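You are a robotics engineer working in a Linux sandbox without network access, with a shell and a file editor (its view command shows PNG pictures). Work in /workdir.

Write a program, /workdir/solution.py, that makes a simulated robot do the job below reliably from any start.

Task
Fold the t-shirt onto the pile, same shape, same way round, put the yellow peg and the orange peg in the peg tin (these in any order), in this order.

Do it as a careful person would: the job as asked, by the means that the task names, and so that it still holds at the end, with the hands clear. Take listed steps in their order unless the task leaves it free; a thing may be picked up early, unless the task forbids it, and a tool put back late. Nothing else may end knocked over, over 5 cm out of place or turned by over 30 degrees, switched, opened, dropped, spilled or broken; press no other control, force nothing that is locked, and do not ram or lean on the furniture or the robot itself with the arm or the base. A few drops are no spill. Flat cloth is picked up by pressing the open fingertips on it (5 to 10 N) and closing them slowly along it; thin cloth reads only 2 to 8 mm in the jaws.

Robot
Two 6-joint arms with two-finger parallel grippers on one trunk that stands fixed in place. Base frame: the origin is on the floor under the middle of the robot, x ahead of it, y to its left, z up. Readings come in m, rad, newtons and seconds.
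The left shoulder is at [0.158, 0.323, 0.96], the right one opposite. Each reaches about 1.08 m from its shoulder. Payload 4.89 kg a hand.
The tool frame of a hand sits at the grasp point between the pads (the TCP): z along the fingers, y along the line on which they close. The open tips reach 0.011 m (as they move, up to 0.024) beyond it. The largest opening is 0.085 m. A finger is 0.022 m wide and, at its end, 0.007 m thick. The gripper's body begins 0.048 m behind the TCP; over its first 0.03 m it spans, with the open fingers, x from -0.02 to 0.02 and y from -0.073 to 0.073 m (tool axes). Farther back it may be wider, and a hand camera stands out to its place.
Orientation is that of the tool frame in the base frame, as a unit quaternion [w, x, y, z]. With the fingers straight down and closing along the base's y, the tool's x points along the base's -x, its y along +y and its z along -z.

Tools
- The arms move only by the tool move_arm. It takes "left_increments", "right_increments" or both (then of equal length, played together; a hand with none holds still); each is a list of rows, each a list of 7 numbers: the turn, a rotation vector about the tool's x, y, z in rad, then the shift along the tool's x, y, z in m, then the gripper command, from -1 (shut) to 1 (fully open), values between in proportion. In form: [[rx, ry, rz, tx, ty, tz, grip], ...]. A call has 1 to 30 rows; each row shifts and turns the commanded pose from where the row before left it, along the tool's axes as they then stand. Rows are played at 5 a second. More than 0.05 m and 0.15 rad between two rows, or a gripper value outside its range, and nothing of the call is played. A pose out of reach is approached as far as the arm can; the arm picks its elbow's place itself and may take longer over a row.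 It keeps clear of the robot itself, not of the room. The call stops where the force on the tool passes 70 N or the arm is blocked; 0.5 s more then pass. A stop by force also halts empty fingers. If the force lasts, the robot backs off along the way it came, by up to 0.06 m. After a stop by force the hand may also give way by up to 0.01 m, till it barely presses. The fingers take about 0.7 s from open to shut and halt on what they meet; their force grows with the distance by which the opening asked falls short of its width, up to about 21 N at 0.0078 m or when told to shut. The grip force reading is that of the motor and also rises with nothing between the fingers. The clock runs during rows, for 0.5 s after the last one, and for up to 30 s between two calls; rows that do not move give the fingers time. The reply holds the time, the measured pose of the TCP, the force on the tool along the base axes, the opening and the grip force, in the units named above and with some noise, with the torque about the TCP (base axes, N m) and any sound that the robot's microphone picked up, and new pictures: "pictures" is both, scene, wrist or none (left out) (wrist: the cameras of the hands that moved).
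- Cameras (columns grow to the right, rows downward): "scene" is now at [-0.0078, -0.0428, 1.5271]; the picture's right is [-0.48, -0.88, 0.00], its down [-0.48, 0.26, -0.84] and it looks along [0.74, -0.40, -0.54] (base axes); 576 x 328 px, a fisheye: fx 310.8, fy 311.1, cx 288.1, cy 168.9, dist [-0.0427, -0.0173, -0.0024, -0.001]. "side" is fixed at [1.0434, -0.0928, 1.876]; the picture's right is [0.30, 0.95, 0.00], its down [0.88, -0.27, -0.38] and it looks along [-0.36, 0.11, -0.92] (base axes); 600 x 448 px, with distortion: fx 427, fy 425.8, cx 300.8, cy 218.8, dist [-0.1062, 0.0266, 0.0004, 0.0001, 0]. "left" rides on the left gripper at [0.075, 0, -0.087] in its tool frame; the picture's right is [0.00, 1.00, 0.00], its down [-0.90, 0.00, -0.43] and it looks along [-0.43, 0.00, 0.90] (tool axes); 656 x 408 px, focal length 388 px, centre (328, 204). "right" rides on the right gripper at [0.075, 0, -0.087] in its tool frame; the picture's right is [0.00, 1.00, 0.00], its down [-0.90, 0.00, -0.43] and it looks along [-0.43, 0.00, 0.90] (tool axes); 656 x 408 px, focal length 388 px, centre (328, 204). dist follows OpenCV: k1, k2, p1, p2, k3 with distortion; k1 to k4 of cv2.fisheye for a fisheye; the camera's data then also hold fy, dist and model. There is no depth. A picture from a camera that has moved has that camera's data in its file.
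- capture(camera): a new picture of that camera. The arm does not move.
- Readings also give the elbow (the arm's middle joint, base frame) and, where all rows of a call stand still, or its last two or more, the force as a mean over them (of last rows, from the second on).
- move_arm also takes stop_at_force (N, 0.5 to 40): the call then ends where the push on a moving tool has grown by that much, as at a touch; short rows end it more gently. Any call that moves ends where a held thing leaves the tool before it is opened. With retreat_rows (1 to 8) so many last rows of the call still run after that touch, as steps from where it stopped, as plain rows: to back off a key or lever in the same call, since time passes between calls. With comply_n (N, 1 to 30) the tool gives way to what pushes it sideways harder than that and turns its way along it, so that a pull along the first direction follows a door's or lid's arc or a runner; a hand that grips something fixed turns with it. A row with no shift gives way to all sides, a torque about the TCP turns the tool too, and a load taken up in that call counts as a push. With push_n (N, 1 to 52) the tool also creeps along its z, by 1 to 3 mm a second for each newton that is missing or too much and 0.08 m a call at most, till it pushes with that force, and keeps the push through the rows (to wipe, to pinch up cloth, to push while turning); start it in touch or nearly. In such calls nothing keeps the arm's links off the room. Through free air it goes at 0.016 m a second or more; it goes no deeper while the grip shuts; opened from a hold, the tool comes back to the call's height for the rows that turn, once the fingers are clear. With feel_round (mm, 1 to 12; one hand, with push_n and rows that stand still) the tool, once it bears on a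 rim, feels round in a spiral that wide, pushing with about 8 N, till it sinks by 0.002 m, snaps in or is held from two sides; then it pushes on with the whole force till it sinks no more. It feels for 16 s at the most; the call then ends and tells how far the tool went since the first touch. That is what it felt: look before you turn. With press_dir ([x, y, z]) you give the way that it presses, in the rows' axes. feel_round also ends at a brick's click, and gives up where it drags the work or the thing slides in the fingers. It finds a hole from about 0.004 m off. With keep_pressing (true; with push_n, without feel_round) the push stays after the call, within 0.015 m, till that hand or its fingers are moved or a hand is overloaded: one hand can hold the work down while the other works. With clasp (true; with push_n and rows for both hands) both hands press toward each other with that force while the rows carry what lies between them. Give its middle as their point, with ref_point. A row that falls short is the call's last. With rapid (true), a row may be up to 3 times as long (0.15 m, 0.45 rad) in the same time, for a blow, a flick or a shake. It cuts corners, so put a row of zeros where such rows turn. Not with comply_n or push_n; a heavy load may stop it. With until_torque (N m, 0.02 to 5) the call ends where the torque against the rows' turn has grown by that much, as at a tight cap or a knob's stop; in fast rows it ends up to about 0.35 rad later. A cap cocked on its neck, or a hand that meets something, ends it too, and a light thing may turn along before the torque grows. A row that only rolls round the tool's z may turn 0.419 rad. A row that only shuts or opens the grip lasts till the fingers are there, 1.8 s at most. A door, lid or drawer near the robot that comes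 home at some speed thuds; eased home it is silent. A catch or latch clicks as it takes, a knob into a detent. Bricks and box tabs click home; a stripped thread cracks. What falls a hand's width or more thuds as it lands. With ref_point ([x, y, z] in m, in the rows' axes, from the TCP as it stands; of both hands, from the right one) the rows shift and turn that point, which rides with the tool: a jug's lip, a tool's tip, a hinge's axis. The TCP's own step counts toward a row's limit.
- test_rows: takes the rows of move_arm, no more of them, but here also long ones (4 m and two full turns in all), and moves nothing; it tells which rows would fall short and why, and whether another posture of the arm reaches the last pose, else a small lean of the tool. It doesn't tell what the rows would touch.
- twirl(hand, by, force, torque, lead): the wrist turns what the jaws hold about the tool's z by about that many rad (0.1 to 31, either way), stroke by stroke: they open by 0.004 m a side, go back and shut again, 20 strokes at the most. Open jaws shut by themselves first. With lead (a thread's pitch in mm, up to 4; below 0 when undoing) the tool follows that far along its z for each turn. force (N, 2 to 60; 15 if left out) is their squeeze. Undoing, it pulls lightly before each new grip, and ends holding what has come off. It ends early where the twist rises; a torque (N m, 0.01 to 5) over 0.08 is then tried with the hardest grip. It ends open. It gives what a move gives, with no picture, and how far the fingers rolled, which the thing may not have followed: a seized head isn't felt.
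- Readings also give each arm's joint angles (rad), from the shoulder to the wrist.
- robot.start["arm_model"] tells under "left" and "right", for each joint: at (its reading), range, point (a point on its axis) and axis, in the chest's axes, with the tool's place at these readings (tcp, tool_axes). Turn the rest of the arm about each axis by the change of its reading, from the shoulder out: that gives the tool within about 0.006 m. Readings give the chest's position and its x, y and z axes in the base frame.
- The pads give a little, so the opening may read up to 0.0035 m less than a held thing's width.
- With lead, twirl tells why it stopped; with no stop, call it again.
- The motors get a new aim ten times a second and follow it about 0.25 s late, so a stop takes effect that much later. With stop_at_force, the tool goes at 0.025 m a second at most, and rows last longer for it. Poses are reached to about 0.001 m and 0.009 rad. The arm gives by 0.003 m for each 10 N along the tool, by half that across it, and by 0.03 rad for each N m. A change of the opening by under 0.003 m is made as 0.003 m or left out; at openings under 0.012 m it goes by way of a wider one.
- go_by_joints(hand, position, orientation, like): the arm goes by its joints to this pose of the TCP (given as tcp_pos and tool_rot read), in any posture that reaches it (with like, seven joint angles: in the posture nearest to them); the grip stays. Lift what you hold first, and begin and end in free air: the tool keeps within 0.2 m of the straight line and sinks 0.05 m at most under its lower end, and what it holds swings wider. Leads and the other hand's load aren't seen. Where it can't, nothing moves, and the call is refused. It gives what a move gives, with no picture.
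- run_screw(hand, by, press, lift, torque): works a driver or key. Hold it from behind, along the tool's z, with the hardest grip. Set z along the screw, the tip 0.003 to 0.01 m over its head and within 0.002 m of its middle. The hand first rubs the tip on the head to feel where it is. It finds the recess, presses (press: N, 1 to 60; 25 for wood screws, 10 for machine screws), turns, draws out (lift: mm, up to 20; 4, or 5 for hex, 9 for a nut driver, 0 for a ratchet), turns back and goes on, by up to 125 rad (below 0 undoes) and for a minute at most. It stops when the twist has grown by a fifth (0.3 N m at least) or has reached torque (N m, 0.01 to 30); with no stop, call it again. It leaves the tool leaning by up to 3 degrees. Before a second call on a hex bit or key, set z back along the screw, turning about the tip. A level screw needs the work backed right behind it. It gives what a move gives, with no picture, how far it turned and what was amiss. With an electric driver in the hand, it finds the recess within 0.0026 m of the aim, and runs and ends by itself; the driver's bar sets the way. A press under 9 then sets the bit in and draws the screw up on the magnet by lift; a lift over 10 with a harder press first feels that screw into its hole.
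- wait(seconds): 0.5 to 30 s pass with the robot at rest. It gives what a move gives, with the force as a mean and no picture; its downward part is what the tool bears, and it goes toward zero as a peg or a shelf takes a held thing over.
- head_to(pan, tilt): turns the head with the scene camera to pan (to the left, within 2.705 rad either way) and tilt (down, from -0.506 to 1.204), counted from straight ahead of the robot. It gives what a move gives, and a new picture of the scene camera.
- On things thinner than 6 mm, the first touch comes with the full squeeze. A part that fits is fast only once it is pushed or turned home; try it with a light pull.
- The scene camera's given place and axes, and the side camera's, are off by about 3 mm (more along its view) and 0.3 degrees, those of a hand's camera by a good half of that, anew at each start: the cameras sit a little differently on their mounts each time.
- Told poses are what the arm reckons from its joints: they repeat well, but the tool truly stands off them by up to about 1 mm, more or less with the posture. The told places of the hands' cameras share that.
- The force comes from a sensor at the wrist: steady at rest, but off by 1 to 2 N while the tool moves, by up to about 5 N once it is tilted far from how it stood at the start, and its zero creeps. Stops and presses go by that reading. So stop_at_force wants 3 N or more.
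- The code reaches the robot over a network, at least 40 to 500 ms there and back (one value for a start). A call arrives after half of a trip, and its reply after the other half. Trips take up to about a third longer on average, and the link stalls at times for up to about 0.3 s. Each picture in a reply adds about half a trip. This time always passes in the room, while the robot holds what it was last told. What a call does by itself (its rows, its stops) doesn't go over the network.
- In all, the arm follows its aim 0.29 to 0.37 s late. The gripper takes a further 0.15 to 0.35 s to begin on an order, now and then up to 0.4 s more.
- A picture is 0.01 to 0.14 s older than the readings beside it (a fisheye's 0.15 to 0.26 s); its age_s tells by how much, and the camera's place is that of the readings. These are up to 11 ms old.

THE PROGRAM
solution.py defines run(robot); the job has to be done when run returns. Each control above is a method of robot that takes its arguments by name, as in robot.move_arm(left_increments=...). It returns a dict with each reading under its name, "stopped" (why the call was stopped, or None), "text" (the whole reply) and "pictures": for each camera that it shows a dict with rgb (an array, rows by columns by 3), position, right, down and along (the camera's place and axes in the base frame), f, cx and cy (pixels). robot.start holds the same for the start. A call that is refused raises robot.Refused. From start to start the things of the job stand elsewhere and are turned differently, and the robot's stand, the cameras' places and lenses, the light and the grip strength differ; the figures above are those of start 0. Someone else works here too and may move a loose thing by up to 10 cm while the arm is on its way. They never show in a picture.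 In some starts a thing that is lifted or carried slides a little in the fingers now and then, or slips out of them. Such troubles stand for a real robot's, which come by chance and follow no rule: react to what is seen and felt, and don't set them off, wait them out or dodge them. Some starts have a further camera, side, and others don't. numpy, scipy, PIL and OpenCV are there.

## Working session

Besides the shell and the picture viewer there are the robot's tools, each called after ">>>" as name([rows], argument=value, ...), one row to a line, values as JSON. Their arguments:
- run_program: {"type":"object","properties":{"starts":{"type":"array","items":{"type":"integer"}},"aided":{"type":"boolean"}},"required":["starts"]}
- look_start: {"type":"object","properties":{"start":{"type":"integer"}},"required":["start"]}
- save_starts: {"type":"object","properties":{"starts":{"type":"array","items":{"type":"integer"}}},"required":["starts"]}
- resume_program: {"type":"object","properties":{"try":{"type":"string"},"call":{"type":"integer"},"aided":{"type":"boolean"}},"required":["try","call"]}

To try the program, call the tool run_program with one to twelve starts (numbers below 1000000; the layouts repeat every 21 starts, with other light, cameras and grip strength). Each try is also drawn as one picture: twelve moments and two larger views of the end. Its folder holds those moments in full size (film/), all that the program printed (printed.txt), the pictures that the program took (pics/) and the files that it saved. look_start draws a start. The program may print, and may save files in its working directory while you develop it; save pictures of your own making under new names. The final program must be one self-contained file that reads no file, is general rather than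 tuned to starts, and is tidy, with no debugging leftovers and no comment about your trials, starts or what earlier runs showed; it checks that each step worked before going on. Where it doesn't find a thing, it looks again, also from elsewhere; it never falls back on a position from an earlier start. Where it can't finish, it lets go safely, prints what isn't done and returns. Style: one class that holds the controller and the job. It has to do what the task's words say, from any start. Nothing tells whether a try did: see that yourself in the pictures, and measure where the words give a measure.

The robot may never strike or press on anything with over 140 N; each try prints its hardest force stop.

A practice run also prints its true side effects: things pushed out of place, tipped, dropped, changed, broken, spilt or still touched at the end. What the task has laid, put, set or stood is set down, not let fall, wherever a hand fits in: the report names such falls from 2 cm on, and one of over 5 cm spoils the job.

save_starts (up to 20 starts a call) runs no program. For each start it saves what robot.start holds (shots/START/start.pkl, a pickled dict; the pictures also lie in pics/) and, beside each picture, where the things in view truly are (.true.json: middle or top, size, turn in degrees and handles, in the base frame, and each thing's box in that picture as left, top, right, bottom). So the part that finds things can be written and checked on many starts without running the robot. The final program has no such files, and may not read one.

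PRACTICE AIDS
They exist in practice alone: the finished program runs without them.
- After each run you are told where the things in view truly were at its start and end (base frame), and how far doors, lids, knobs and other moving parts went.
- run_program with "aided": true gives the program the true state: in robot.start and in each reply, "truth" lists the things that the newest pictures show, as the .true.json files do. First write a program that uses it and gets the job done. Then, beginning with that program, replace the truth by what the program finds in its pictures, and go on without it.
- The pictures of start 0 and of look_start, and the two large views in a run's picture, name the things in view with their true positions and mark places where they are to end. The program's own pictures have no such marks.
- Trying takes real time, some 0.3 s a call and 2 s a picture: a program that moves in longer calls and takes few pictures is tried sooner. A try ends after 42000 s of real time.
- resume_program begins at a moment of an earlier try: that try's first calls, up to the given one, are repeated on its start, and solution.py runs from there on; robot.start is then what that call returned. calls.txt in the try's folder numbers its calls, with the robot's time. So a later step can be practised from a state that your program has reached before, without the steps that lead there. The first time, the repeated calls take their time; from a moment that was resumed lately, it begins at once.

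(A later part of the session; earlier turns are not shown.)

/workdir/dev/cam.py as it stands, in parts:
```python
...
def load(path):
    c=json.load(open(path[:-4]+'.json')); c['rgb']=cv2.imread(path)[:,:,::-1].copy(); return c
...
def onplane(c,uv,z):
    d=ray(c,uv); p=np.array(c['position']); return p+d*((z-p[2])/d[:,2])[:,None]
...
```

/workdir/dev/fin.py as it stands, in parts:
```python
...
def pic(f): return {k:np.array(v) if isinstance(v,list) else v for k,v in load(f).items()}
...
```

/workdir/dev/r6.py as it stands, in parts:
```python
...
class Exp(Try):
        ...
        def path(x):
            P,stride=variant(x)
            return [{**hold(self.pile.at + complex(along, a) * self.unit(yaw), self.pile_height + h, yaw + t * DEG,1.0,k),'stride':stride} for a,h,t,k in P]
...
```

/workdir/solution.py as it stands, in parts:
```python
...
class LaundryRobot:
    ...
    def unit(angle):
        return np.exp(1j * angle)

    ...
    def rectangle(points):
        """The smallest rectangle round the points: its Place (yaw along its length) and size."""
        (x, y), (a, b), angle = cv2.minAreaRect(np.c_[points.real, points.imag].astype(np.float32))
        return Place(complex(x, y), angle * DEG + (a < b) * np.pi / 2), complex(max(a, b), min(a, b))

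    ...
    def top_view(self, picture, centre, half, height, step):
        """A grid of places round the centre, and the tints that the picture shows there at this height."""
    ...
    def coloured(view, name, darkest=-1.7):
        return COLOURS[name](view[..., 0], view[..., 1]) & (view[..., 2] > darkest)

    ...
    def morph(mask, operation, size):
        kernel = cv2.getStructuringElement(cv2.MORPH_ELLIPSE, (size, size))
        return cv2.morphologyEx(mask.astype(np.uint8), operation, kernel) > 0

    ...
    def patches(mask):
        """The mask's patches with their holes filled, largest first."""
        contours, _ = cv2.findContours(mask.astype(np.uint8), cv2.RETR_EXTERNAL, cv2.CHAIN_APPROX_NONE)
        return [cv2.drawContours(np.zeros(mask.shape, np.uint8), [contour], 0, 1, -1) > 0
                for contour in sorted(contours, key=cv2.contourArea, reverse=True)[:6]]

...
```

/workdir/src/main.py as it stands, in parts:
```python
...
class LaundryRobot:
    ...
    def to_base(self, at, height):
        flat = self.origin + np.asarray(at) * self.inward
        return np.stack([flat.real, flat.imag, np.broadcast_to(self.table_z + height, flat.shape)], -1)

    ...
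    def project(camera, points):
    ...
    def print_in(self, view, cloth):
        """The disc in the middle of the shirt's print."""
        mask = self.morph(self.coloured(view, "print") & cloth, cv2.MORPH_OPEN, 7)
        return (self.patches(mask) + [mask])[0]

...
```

View /workdir/v/s.png

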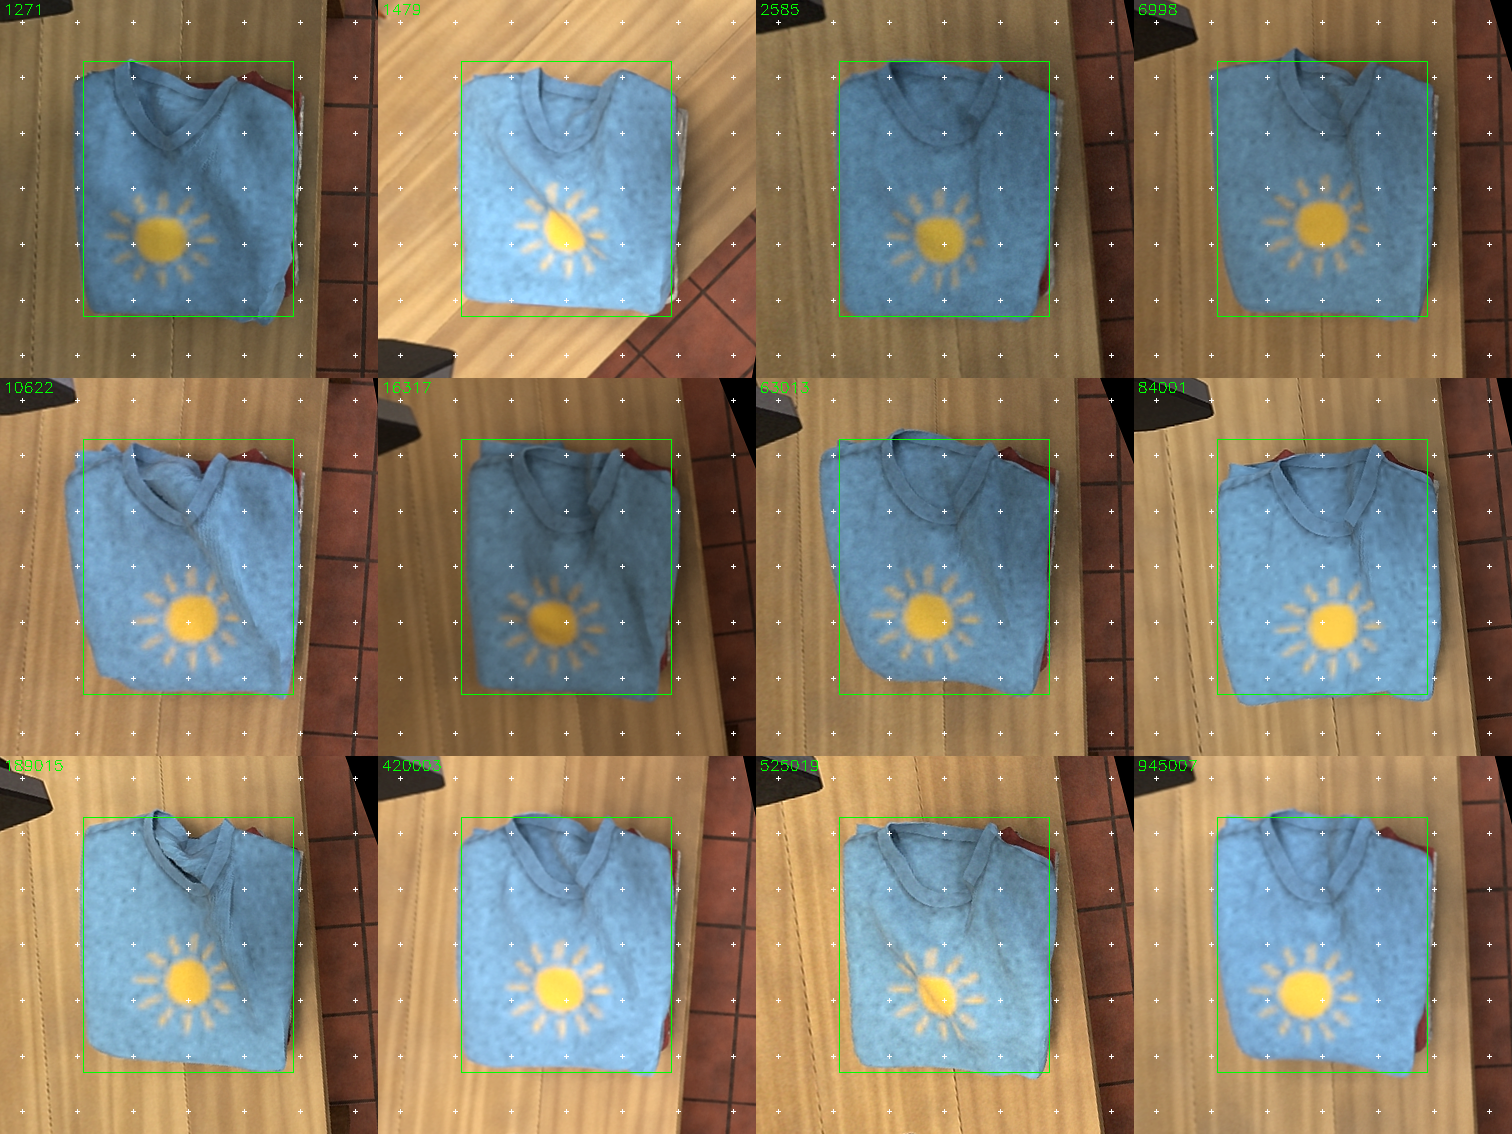

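View /workdir/v/last.png

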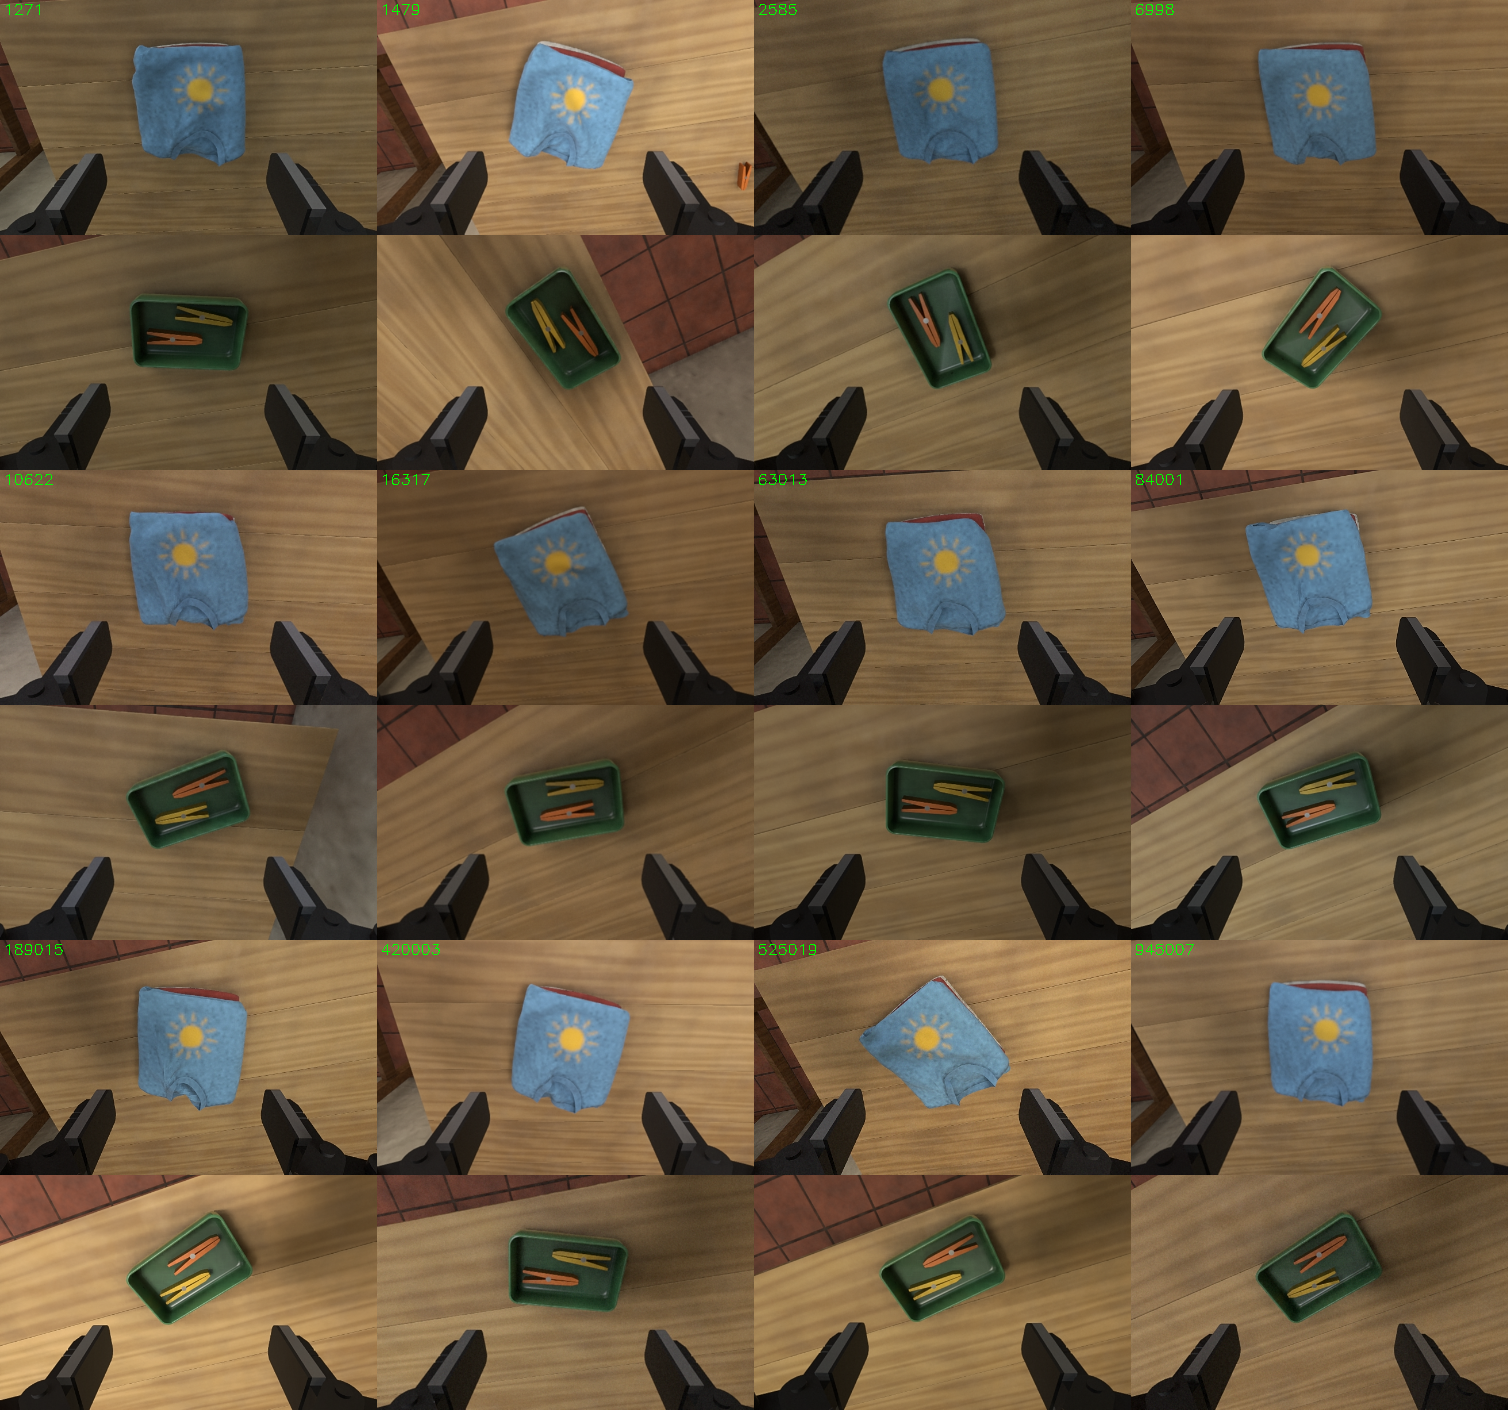

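```bash
cd /workdir; python - <<'E'
s=open('dev/fin.py').read()
s=s[:s.index("    row=[")]+'''    def own(L):
        pl,_=t.rectangle(L); M=(L-pl.at)/t.unit(pl.yaw); out=[]
        for w in (1,1j,-1,-1j):
            N=M/w; ys=np.arange(np.percentile(N.imag,2),np.percentile(N.imag,98),3); e=np.array([N.real[abs(N.imag-y)<2].max() for y in ys])
            out.append(N.real.max()-np.median(e))
        return max(out)
    over=max(L.real.max()-114.5,-L.real.min()-114.5,L.imag.max()-94.5,-L.imag.min()-94.5)
    p2=pic(packs[-1][0]); c=complex(*onplane(p2,[[328,190]],0.77)[0][:2]); g2,v2=t.top_view(p2,c,0.22,0.055,0.001); c2=t.patches(t.morph(t.coloured(v2,'shirt'),cv2.MORPH_OPEN,5))[0]; z=t.rectangle(g2[c2])[1]*1000
    print(f'{n:>8} size-pile {np.ptp(L.real)-229:+.0f} {np.ptp(L.imag)-189:+.0f} | past pile edge {over:.0f} | past own edge {own(L):.0f} | after return size {z.real:.0f}x{z.imag:.0f} past own edge {own(g2[c2]*1000):.0f}')
'''
open('/tmp/fin2.py','w').write(s)
E
python /tmp/fin2.py 023 | tail -n +2; echo; python /tmp/fin2.py 022 | grep -E '86108|1635'; grep -nE '^\s*#|open\(|import ' solution.py | cut -c1-130; grep -c '^class ' solution.py
```

```text
    1271 size-pile +8 +12 | past pile edge 10 | past own edge 13 | after return size 240x201 past own edge 23
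    1479 size-pile -9 +9 | past pile edge 5 | past own edge 7 | after return size 220x196 past own edge 8
    2585 size-pile +6 +9 | past pile edge 5 | past own edge 6 | after return size 235x193 past own edge 16
    6998 size-pile +15 +12 | past pile edge 11 | past own edge 14 | after return size 233x203 past own edge 12
   10622 size-pile +0 +22 | past pile edge 18 | past own edge 11 | after return size 222x213 past own edge 11
   16317 size-pile +5 +3 | past pile edge 6 | past own edge 6 | after return size 227x189 past own edge 9
   63013 size-pile +11 +21 | past pile edge 18 | past own edge 14 | after return size 232x210 past own edge 17
   84001 size-pile +4 +12 | past pile edge 11 | past own edge 10 | after return size 226x193 past own edge 8
  189015 size-pile +6 +9 | past pile edge 7 | past own edge 14 | after return size 236x196 past own edge 22
  420003 size-pile +7 +7 | past pile edge 5 | past own edge 10 | after return size 231x197 past own edge 16
  525019 size-pile +2 +3 | past pile edge 6 | past own edge 7 | after return size 237x191 past own edge 13
  945007 size-pile +11 +7 | past pile edge 7 | past own edge 10 | after return size 237x194 past own edge 12

    1635 size-pile -2 +20 | past pile edge 23 | past own edge 13 | after return size 224x204 past own edge 14
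   86108 size-pile -3 +31 | past pile edge 16 | past own edge 11 | after return size 231x204 past own edge 14
7:from collections import namedtuple
9:import cv2
10:import numpy as np
11:from scipy.spatial.transform import Rotation
13:# A pose of the fingertips. `lean` is the way the fingers point, as long as their angle from upright.
37:# The way down to the pile: the pinch's place across the pile, its height over it, the shirt's turn in degrees.
41:# Colours as (log red/green, log blue/green), counted from the colour of the table's wood.
53:# Seen from afar, these things' tints are paler by these factors.
55:# The height at which a thing's outline is seen, and the least area and greatest radius of that outline.
63:# How far a thing may have shifted since it was inspected.
83:    # ------------------------------------------------------------------ geometry
175:    # ------------------------------------------------------------------ motion
284:    # ------------------------------------------------------------------ vision
478:    # ------------------------------------------------------------------ pegs and tin
652:    # ------------------------------------------------------------------ the pile
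794:    # ------------------------------------------------------------------ the shirt
940:        # Where a hand cannot reach so far in, the shirt lies slanted, so that enough of it is on the table to stay.
1116:    # ------------------------------------------------------------------ the job
1
```

```bash
cd /workdir; cmp solution.py src/main_023.py && echo same; cat /tmp/fin2.py; ls -d /workdir/*/ ; ls /workdir/runs 2>/dev/null | tail -20
```

```text
same
"""fin.py batch: measure the packet against the pile from the program's own pictures (no logs needed)"""
import sys,glob,re; sys.path[:0]=['/workdir/dev','/workdir/src']
import numpy as np, cv2, main as S
from cam import load, onplane; from pv import view; from sheet import sheet
class T(S.LaundryRobot):
    def __init__(s): s.table_z=0.74; s.places={}; s.origin=0j; s.inward=1+0j
def pic(f): return {k:np.array(v) if isinstance(v,list) else v for k,v in load(f).items()}
first=[];last=[];A=[]
print(' '*8,*[f'{s:>5}' for s in 'xmin xmax ymin ymax len wid px py fill pileL pileW'.split()])
for d in sorted(glob.glob(f'/workdir/runs/{sys.argv[1]}_*'),key=lambda d:int(d.split('start')[1])):
    t=T(); n=d.split('start')[1]; piles=[]; packs=[]
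    for f in sorted(glob.glob(d+'/pics/*_right.png')+glob.glob(d+'/pics/*_left.png'))[2:]:
        p=pic(f); c=onplane(p,[[328,190]],0.77)[0]; c=complex(c[0],c[1])
        g,v=t.top_view(p,c,0.25,0.03,0.0015)
        r=t.patches(t.morph(t.morph(t.coloured(v,'pile'),cv2.MORPH_CLOSE,5),cv2.MORPH_OPEN,5))
        b=t.patches(t.morph(t.coloured(v,'shirt'),cv2.MORPH_OPEN,5))
        for q in r[:2]:
            if 0.036<q.sum()*0.0015**2<0.05 and abs(g[q].mean()-c)<0.13: piles.append((f,t.rectangle(g[q]),g[q]))
        if b and f.endswith('right.png') and piles:
            pl,size=t.rectangle(g[b[0]])
            if 0.034<b[0].sum()*0.0015**2<0.062 and size.real<0.3 and size.imag>0.18 and abs(pl.at-c)<0.11 and (packs or abs(pl.at-piles[-1][1][0].at)<0.06): packs.append((f,len(piles)))
    if not packs: print(n,'no packet'); continue
    f,k=packs[0]; (at,yaw),size=piles[k-1][1]; loc=(piles[k-1][2]-at)/t.unit(yaw); mid=loc.real[abs(loc.imag)<0.02]
    yaw+=0 if mid.max()+mid.min()<0 else np.pi
    p=pic(f); g,v=t.top_view(p,at,0.2,0.055,0.001); cl=t.patches(t.morph(t.coloured(v,'shirt'),cv2.MORPH_OPEN,5))[0]
    L=(g[cl]-at)/t.unit(yaw)*1000; D=((g[t.print_in(v,cl)]-at)/t.unit(yaw)*1000).mean(); _,sz=t.rectangle(L)
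    def own(L):
        pl,_=t.rectangle(L); M=(L-pl.at)/t.unit(pl.yaw); out=[]
        for w in (1,1j,-1,-1j):
            N=M/w; ys=np.arange(np.percentile(N.imag,2),np.percentile(N.imag,98),3); e=np.array([N.real[abs(N.imag-y)<2].max() for y in ys])
            out.append(N.real.max()-np.median(e))
        return max(out)
    over=max(L.real.max()-114.5,-L.real.min()-114.5,L.imag.max()-94.5,-L.imag.min()-94.5)
    p2=pic(packs[-1][0]); c=complex(*onplane(p2,[[328,190]],0.77)[0][:2]); g2,v2=t.top_view(p2,c,0.22,0.055,0.001); c2=t.patches(t.morph(t.coloured(v2,'shirt'),cv2.MORPH_OPEN,5))[0]; z=t.rectangle(g2[c2])[1]*1000
    print(f'{n:>8} size-pile {np.ptp(L.real)-229:+.0f} {np.ptp(L.imag)-189:+.0f} | past pile edge {over:.0f} | past own edge {own(L):.0f} | after return size {z.real:.0f}x{z.imag:.0f} past own edge {own(g2[c2]*1000):.0f}')
/workdir/dev/
/workdir/pics/
/workdir/runs/
/workdir/shots/
/workdir/src/
/workdir/start0/
/workdir/v/
022_start315012
022_start391
022_start46682
022_start577
022_start651016
022_start6999
022_start848497
022_start86108
023_start10622
023_start1271
023_start1479
023_start16317
023_start189015
023_start2585
023_start420003
023_start525019
023_start63013
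023_start6998
023_start84001
023_start945007
```

```bash
cd /workdir; cat > /tmp/fin3.py <<'EOF'
import sys,glob,re; sys.path[:0]=['/workdir/dev','/workdir/src']
import numpy as np, cv2, main as S
from cam import load, onplane
class T(S.LaundryRobot):
    def __init__(s): s.table_z=0.74; s.places={}; s.origin=0j; s.inward=1+0j
def pic(f): return {k:np.array(v) if isinstance(v,list) else v for k,v in load(f).items()}
tiles=[]
order=[16317,84001,2585,420003,6998,945007,1271,189015,10622,525019,63013,1479]
for n in order:
    d=f'/workdir/runs/023_start{n}'
    t=T(); piles=[]; packs=[]
    for f in sorted(glob.glob(d+'/pics/*_right.png')+glob.glob(d+'/pics/*_left.png'))[2:]:
        p=pic(f); c=onplane(p,[[328,190]],0.77)[0]; c=complex(c[0],c[1])
        g,v=t.top_view(p,c,0.25,0.03,0.0015)
        r=t.patches(t.morph(t.morph(t.coloured(v,'pile'),cv2.MORPH_CLOSE,5),cv2.MORPH_OPEN,5))
        b=t.patches(t.morph(t.coloured(v,'shirt'),cv2.MORPH_OPEN,5))
        for q in r[:2]:
            if 0.036<q.sum()*0.0015**2<0.05 and abs(g[q].mean()-c)<0.13: piles.append((f,t.rectangle(g[q]),g[q]))
        if b and f.endswith('right.png') and piles:
            pl,size=t.rectangle(g[b[0]])
            if 0.034<b[0].sum()*0.0015**2<0.062 and size.real<0.3 and size.imag>0.18 and abs(pl.at-c)<0.11 and (packs or abs(pl.at-piles[-1][1][0].at)<0.06): packs.append((f,len(piles)))
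    p2=pic(packs[-1][0]); c=complex(*onplane(p2,[[328,190]],0.77)[0][:2])
    g2,v2=t.top_view(p2,c,0.22,0.055,0.001); c2=t.patches(t.morph(t.coloured(v2,'shirt'),cv2.MORPH_OPEN,5))[0]
    c=g2[c2].mean()
    g2,v2=t.top_view(p2,c,0.19,0.055,0.001); c2=t.patches(t.morph(t.coloured(v2,'shirt'),cv2.MORPH_OPEN,5))[0]
    L=g2[c2]*1000; pl,_=t.rectangle(L); M=(L-pl.at)/t.unit(pl.yaw)
    im=np.ascontiguousarray(v2.copy()).astype(np.uint8); res=[]; ij=np.argwhere(c2)
    for w in (1,1j,-1,-1j):
        N=M/w; ys=np.arange(np.percentile(N.imag,2),np.percentile(N.imag,98),3); e=np.array([N.real[abs(N.imag-y)<2].max() for y in ys])
        res.append((N.real.max()-np.median(e),N.real.argmax(),w,np.median(e),e))
    o,k,w,med,e=max(res,key=lambda r:r[0])
    cv2.circle(im,(int(ij[k][1]),int(ij[k][0])),7,(255,255,0),1)
    N=((g2*1000-pl.at)/t.unit(pl.yaw))/w
    im[(abs(N.real-med)<0.5)&(abs(N.imag)<130)]=(255,255,255)
    cv2.putText(im,f'{n} {o:.0f}mm',(5,18),cv2.FONT_HERSHEY_SIMPLEX,0.55,(255,255,255),2)
    print(n,packs[-1][0].split('/')[-1],[round(r[0]) for r in res],'profile',np.round(e[::5]-med).astype(int).tolist())
    tiles.append(cv2.resize(im,(400,400)))
sh=np.vstack([np.hstack(tiles[i:i+4]) for i in (0,4,8)])
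cv2.imwrite('/workdir/v/fin3.png',sh[...,::-1])
EOF
timeout 500 python /tmp/fin3.py
```

```text
16317 144_right.png [8, 6, 3, 1] profile [-15, -8, -2, 5, 0, -1, -3, 0, 5, 6, -1, 3]
84001 126_right.png [7, 2, 8, 1] profile [-29, -3, -1, -1, 0, 0, 0, 0, 0, 2, 7, 8, 5]
2585 155_right.png [3, 1, 15, 5] profile [-16, -8, -6, 4, -2, -5, -1, 3, 8, 14, 6, 1]
420003 142_right.png [2, 3, 15, 5] profile [-26, -6, -1, 1, 5, -11, 4, 11, 13, 15, 3, -6, -11]
6998 151_right.png [12, 10, 5, 1] profile [-16, -5, 5, 6, -9, -9, -5, -4, 2, 10, 3, 2, -1]
945007 125_right.png [9, 1, 12, 7] profile [-20, -11, -8, -3, -4, 0, 0, 3, 8, 12, 0, -2]
1271 128_right.png [6, 1, 25, 5] profile [-15, -6, 0, 0, -1, -9, -9, -2, 6, 15, 23, 15, 8]
189015 158_right.png [7, 2, 22, 4] profile [-18, -9, -5, -3, 3, -9, -13, 8, 21, 13, 9, 4, 1]
10622 126_right.png [11, 9, 1, 2] profile [-7, 1, 1, 0, 0, -10, -6, -3, -3, 5, 8, -1, -1]
525019 137_right.png [13, 2, 8, 4] profile [-23, -17, -10, 4, -4, -4, -1, 4, 8, 11, 2, 1]
63013 157_right.png [18, 16, 4, 3] profile [-15, -8, -4, -2, 6, -2, -2, 4, 10, 16, 10, 4, -2]
1479 152_right.png [8, 2, 7, 1] profile [-13, -9, -8, -6, -3, -1, 0, 1, 1, 2, 5, 8, -8]
```

View /workdir/v/fin3.png

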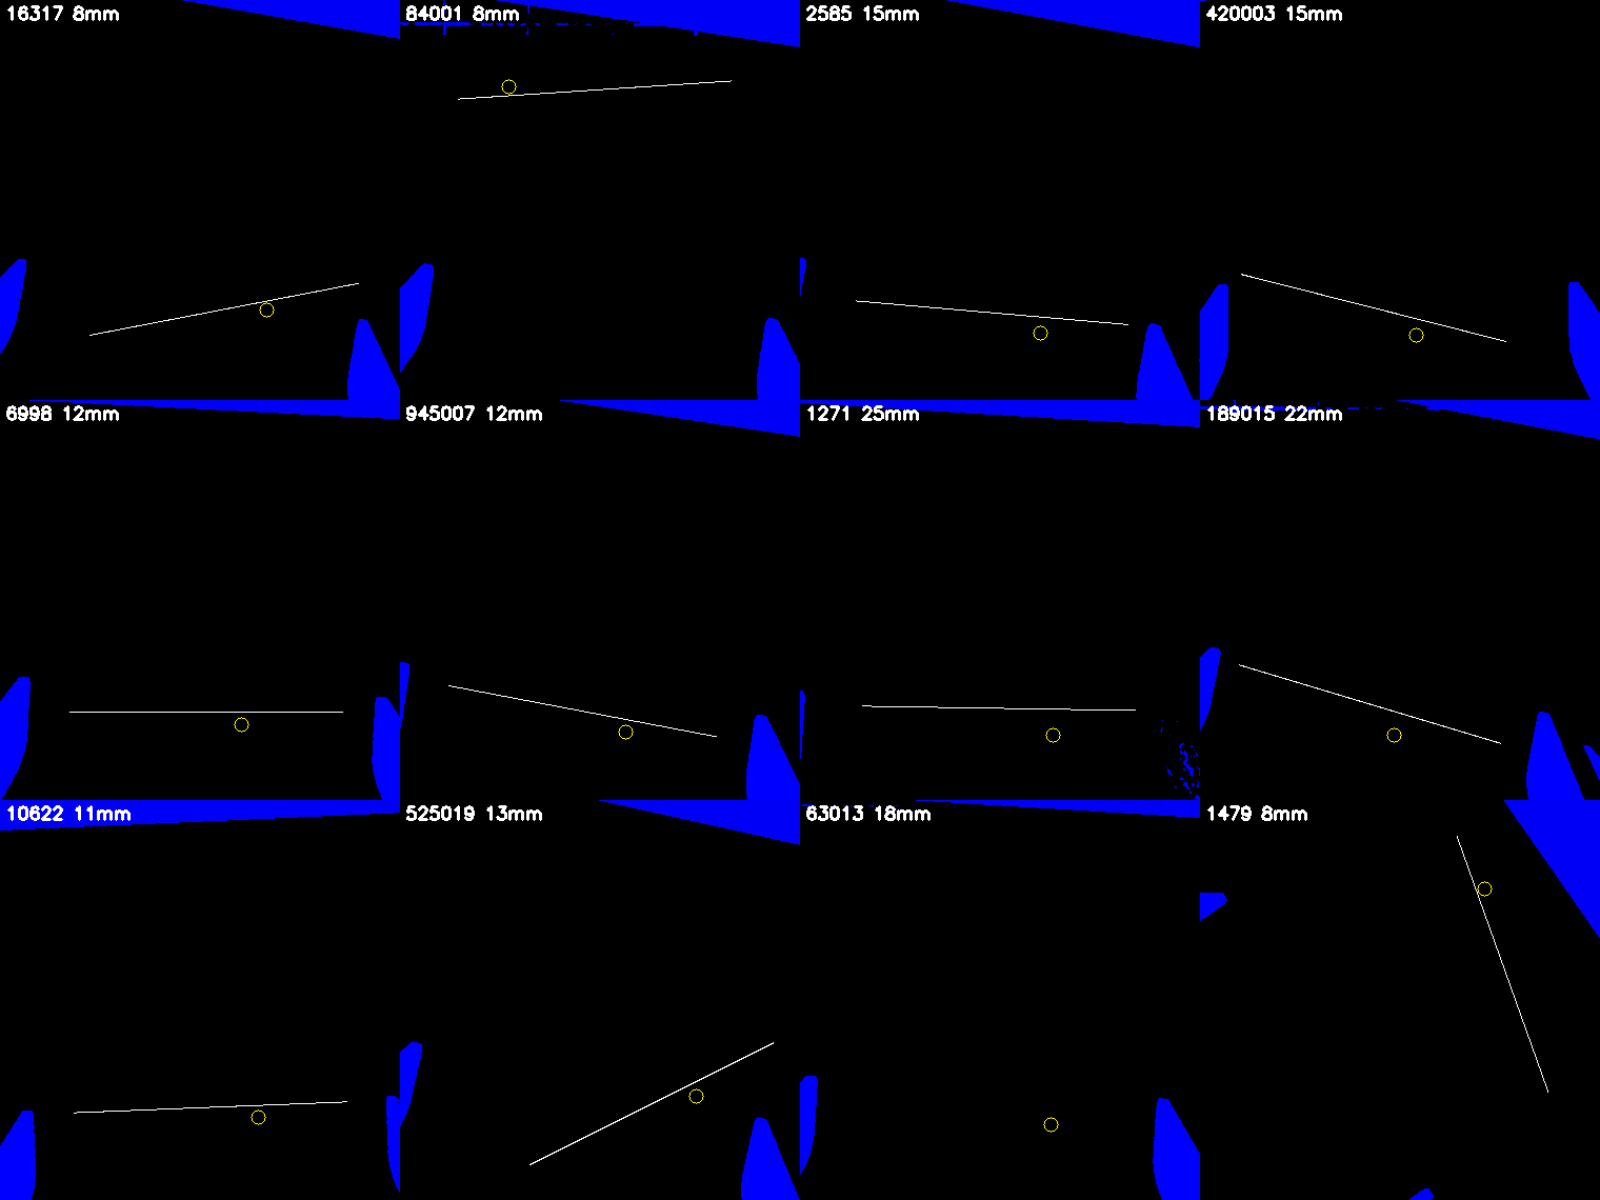

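```bash
cd /workdir; grep -n "def top_view" -A22 solution.py; grep -n "def project" -A22 solution.py; sed -n 1,40p dev/cam.py
```

```text
310:    def top_view(self, picture, centre, half, height, step):
311-        """A grid of places round the centre, and the tints that the picture shows there at this height."""
312-        if "tints" not in picture:
313-            picture["tints"] = self.tints(picture)
314-        ticks = np.arange(-half, half, step)
315-        grid = centre + ticks[:, None] + 1j * ticks[None, :]
316-        columns, rows = self.project(picture, self.to_base(grid, height))
317-        return grid, cv2.remap(picture["tints"], columns.astype(np.float32), rows.astype(np.float32),
318-                               cv2.INTER_LINEAR, borderValue=(0, 0, -9))
319-
320-    @staticmethod
321-    def coloured(view, name, darkest=-1.7):
322-        return COLOURS[name](view[..., 0], view[..., 1]) & (view[..., 2] > darkest)
323-
324-    @staticmethod
325-    def morph(mask, operation, size):
326-        kernel = cv2.getStructuringElement(cv2.MORPH_ELLIPSE, (size, size))
327-        return cv2.morphologyEx(mask.astype(np.uint8), operation, kernel) > 0
328-
329-    @staticmethod
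330-    def patches(mask):
331-        """The mask's patches with their holes filled, largest first."""
332-        contours, _ = cv2.findContours(mask.astype(np.uint8), cv2.RETR_EXTERNAL, cv2.CHAIN_APPROX_NONE)
287:    def project(camera, points):
288-        ray = (points - camera["position"]) @ np.array([camera["right"], camera["down"], camera["along"]]).T
289-        flat = (ray[..., 0] + 1j * ray[..., 1]) / np.maximum(ray[..., 2], 1e-3)
290-        if camera.get("model") == "fisheye":
291-            angle = np.minimum(np.arctan(abs(flat)), 1.3)
292-            flat = flat / (abs(flat) + 1e-9) * angle * np.polyval([*camera["dist"][::-1], 1], angle ** 2)
293-        return (camera["f"] * flat.real + camera["cx"],
294-                camera.get("fy", camera["f"]) * flat.imag + camera["cy"])
295-
296-    @staticmethod
297-    def tints(picture):
298-        """Log red/green, log blue/green and log brightness of each pixel, counted from the wood's."""
299-        logs = np.log(cv2.GaussianBlur(picture["rgb"].astype(np.float32), (0, 0), 0.6) + 4)
300-        tints = np.dstack([logs[..., 0] - logs[..., 1], logs[..., 2] - logs[..., 1], logs[..., 1]])
301-        lit = tints[tints[..., 2] > 3.5]
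302-        counts, reds, blues = np.histogram2d(lit[:, 0], lit[:, 1], [40, 50], [[0.05, 0.45], [-0.7, -0.2]])
303-        counts = cv2.GaussianBlur(counts, (0, 0), 2)
304-        peaks = (counts == cv2.dilate(counts, np.ones((7, 7)))) & (counts >= 0.12 * counts.max())
305-        yellowest = blues[:-1] < blues[peaks.any(axis=0).argmax()] + 0.12
306-        red, blue = np.unravel_index((counts * yellowest).argmax(), counts.shape)
307-        wood = lit[(abs(lit[:, 0] - reds[red]) < 0.06) & (abs(lit[:, 1] - blues[blue]) < 0.06)]
308-        return tints - (np.median(wood, axis=0) if len(wood) > 500 else np.float32([0.22, -0.39, 4.6]))
309-
import numpy as np, cv2, json
def load(path):
    c=json.load(open(path[:-4]+'.json')); c['rgb']=cv2.imread(path)[:,:,::-1].copy(); return c
def project(c,P):
    A=np.array([c['right'],c['down'],c['along']],float); q=(np.asarray(P,float)-np.array(c['position']))@A.T
    z=np.maximum(q[...,2],1e-6); x=q[...,0]/z; y=q[...,1]/z
    m=c.get('model')
    if m=='fisheye':
        k=c['dist']; r=np.hypot(x,y)+1e-12; t=np.minimum(np.arctan(r),1.3); s=t*(1+k[0]*t**2+k[1]*t**4+k[2]*t**6+k[3]*t**8)/r; x=x*s;y=y*s
    elif m=='radial':
        k=c['dist']; r2=x*x+y*y; s=1+k[0]*r2+k[1]*r2*r2; x,y=x*s+2*k[2]*x*y+k[3]*(r2+2*x*x),y*s+k[2]*(r2+2*y*y)+2*k[3]*x*y
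    return np.stack([c['f']*x+c['cx'],c.get('fy',c['f'])*y+c['cy']],-1)
def ray(c,uv):
    uv=np.asarray(uv,float).reshape(-1,1,2); K=np.array([[c['f'],0,c['cx']],[0,c.get('fy',c['f']),c['cy']],[0,0,1]])
    m=c.get('model')
    if m=='fisheye': n=cv2.fisheye.undistortPoints(uv,K,np.array(c['dist'],float))
    elif m=='radial': n=cv2.undistortPoints(uv,K,np.array(c['dist'],float))
    else: n=cv2.undistortPoints(uv,K,None)
    n=n.reshape(-1,2); d=np.c_[n,np.ones(len(n))]@np.array([c['right'],c['down'],c['along']],float)
    return d/np.linalg.norm(d,axis=1,keepdims=True)
def onplane(c,uv,z):
    d=ray(c,uv); p=np.array(c['position']); return p+d*((z-p[2])/d[:,2])[:,None]
def ortho(c,x0,x1,y0,y1,res,z=0.74):
    xs=np.arange(x1,x0,-res); ys=np.arange(y1,y0,-res)
    P=np.stack([*np.meshgrid(xs,ys,indexing='ij'),np.full((len(xs),len(ys)),z)],-1)
    uv=project(c,P).astype(np.float32)
    return cv2.remap(np.ascontiguousarray(c['rgb'][:,:,::-1]),uv[...,0],uv[...,1],cv2.INTER_LINEAR)
```

```bash
cd /workdir; python - <<'EOF'
s=open('/tmp/fin3.py').read()
s=s.replace("im=np.ascontiguousarray(v2.copy()).astype(np.uint8);","cc,rr=t.project(p2,t.to_base(g2,0.055)); im=cv2.remap(p2['rgb'],cc.astype(np.float32),rr.astype(np.float32),cv2.INTER_LINEAR);")
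open('/tmp/fin3.py','w').write(s)
EOF
timeout 500 python /tmp/fin3.py >/dev/null; echo done
```

```text
done
```

View /workdir/v/fin3.png

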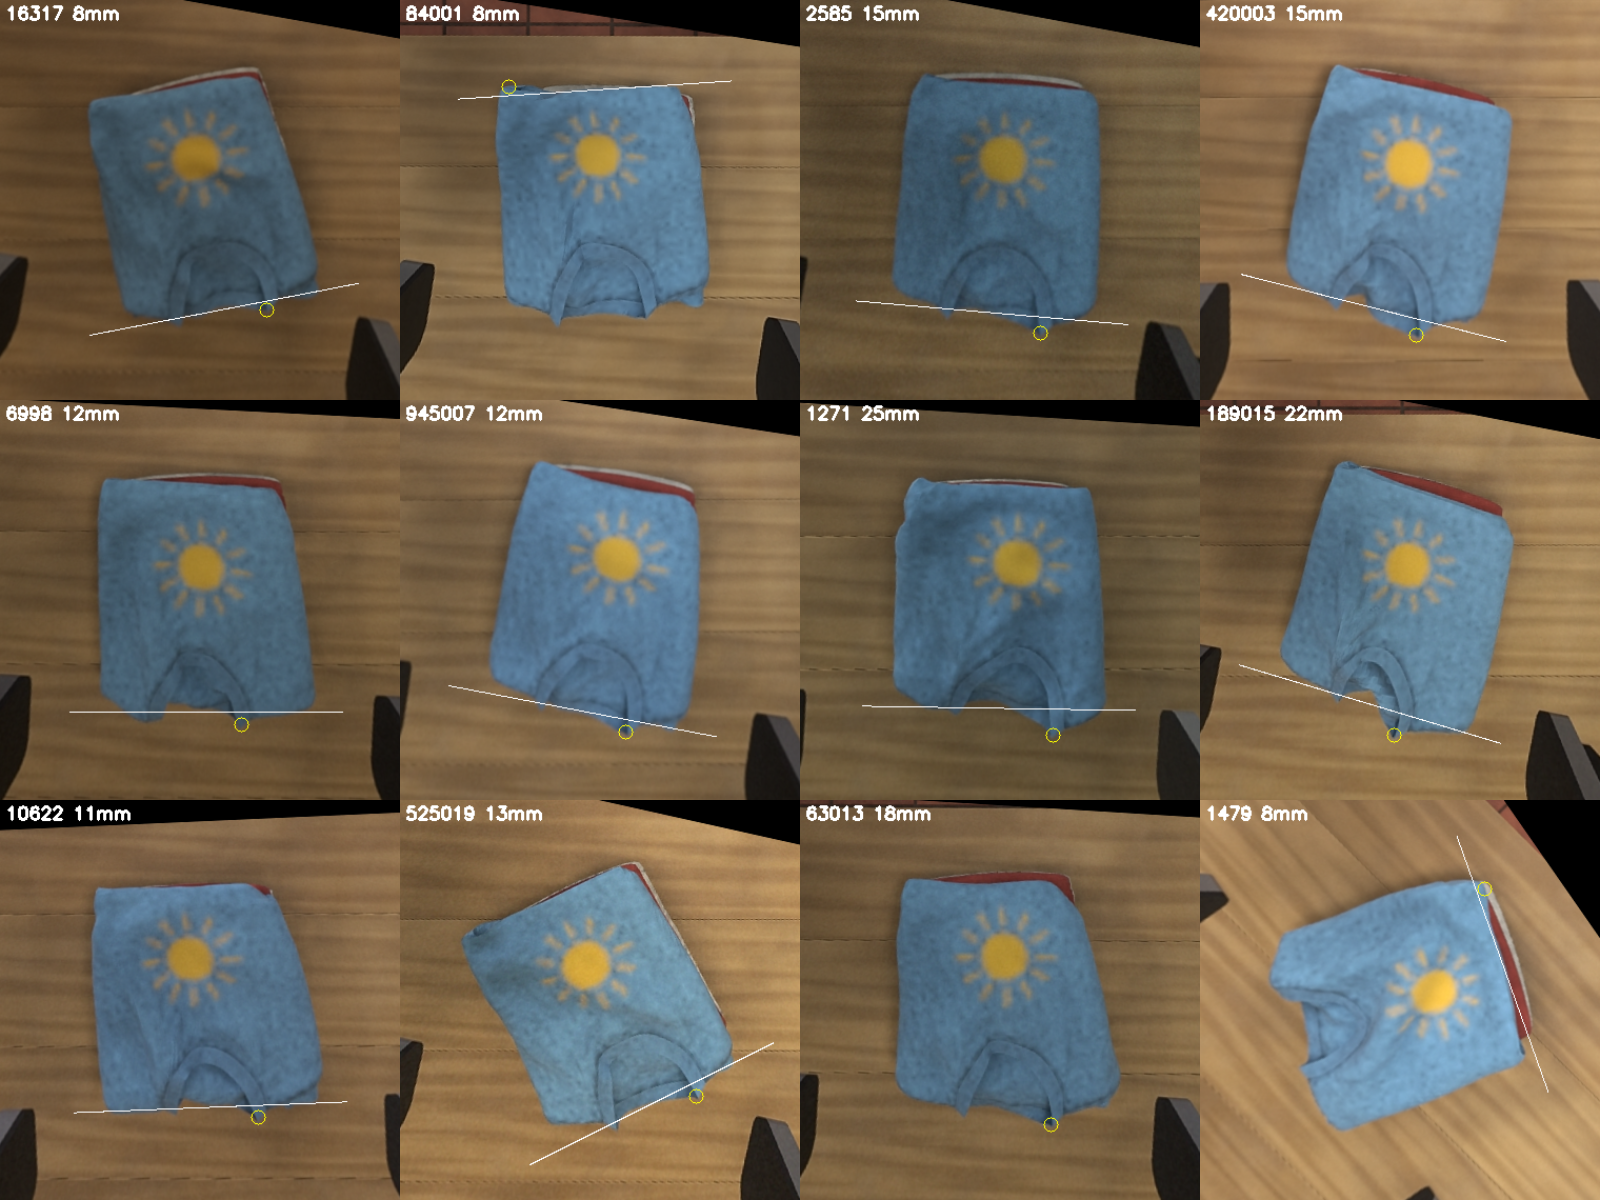

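```bash
cd /workdir; ls runs/023_start1271 runs/023_start1271/film; cat > /tmp/fin4.py <<'EOF'
import sys,glob,re; sys.path[:0]=['/workdir/dev','/workdir/src']
import numpy as np, cv2, main as S
from cam import load, onplane
class T(S.LaundryRobot):
    def __init__(s): s.table_z=0.74; s.places={}; s.origin=0j; s.inward=1+0j
def pic(f): return {k:np.array(v) if isinstance(v,list) else v for k,v in load(f).items()}
rows=[]
for n in (1271,189015,63013):
    d=f'/workdir/runs/023_start{n}'
    t=T(); piles=[]; packs=[]
    for f in sorted(glob.glob(d+'/pics/*_right.png')+glob.glob(d+'/pics/*_left.png'))[2:]:
        p=pic(f); c=onplane(p,[[328,190]],0.77)[0]; c=complex(c[0],c[1])
        g,v=t.top_view(p,c,0.25,0.03,0.0015)
        r=t.patches(t.morph(t.morph(t.coloured(v,'pile'),cv2.MORPH_CLOSE,5),cv2.MORPH_OPEN,5))
        b=t.patches(t.morph(t.coloured(v,'shirt'),cv2.MORPH_OPEN,5))
        for q in r[:2]:
            if 0.036<q.sum()*0.0015**2<0.05 and abs(g[q].mean()-c)<0.13: piles.append((f,t.rectangle(g[q]),g[q]))
        if b and piles:
            pl,size=t.rectangle(g[b[0]])
            if 0.034<b[0].sum()*0.0015**2<0.062 and size.real<0.3 and size.imag>0.18 and abs(pl.at-c)<0.16 and (packs or abs(pl.at-piles[-1][1][0].at)<0.06): packs.append((f,pl))
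    print(n,[f.split('/')[-1] for f,_ in packs])
    pick=[packs[i] for i in np.unique(np.linspace(0,len(packs)-1,4).round().astype(int))]
    tiles=[]
    for f,pl in pick:
        p=pic(f); g,v=t.top_view(p,pl.at,0.2,0.055,0.001); cl=t.patches(t.morph(t.coloured(v,'shirt'),cv2.MORPH_OPEN,5))[0]
        pl,sz=t.rectangle(g[cl]); D=g[t.print_in(v,cl)].mean(); u=t.unit(pl.yaw)
        if ((D-pl.at)/u).real>0: u=-u
        k=np.arange(-0.17,0.17,0.001); G=pl.at+u*(k[:,None]+1j*k[None,:])
        cc,rr=t.project(p,t.to_base(G,0.055)); im=cv2.remap(p['rgb'],cc.astype(np.float32),rr.astype(np.float32),cv2.INTER_LINEAR)
        cam=(complex(*p['position'][:2])-pl.at)/u
        cv2.putText(im,f"{n} {f.split('/')[-1][:-4]} {sz.real*1000:.0f}x{sz.imag*1000:.0f}",(5,16),cv2.FONT_HERSHEY_SIMPLEX,0.5,(255,255,255),1)
        print('  ',f.split('/')[-1],'size',np.round(sz*1000),'camera rel',np.round(cam,2),round(p['position'][2]-0.795,2))
        tiles.append(cv2.resize(im,(400,400)))
    while len(tiles)<4: tiles.append(np.zeros((400,400,3),np.uint8))
    rows.append(np.hstack(tiles))
cv2.imwrite('/workdir/v/fin4.png',np.vstack(rows)[...,::-1])
EOF
timeout 500 python /tmp/fin4.py
```

```text
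runs/023_start1271:
calls.txt
film
film.png
pics
printed.txt
solution.py

runs/023_start1271/film:
00_0s.png
01_12s.png
02_36s.png
03_54s.png
04_74s.png
05_92s.png
06_122s.png
07_156s.png
08_184s.png
09_218s.png
10_274s.png
11_321s.png
1271 ['114_right.png', '119_right.png', '124_right.png', '128_right.png']
   114_right.png size (229+204j) camera rel (0.04-0.18j) 0.37
   119_right.png size (238+201j) camera rel (-0.15-0.1j) 0.37
   124_right.png size (240+201j) camera rel (-0.17-0.04j) 0.37
   128_right.png size (241+201j) camera rel (-0.17-0j) 0.37
189015 ['149_right.png', '153_right.png', '158_right.png']
   149_right.png size (226+199j) camera rel (0.07-0.16j) 0.37
   153_right.png size (235+197j) camera rel (-0.18-0.06j) 0.37
   158_right.png size (236+196j) camera rel (-0.18-0.02j) 0.37
63013 ['130_right.png', '134_right.png', '139_right.png', '144_right.png', '148_right.png', '153_right.png', '157_right.png']
   130_right.png size (233+212j) camera rel (0.07-0.17j) 0.37
   139_right.png size (233+212j) camera rel (0.06-0.17j) 0.37
   148_right.png size (233+210j) camera rel (-0.16-0.05j) 0.37
   157_right.png size (231+210j) camera rel (-0.17-0j) 0.37
```

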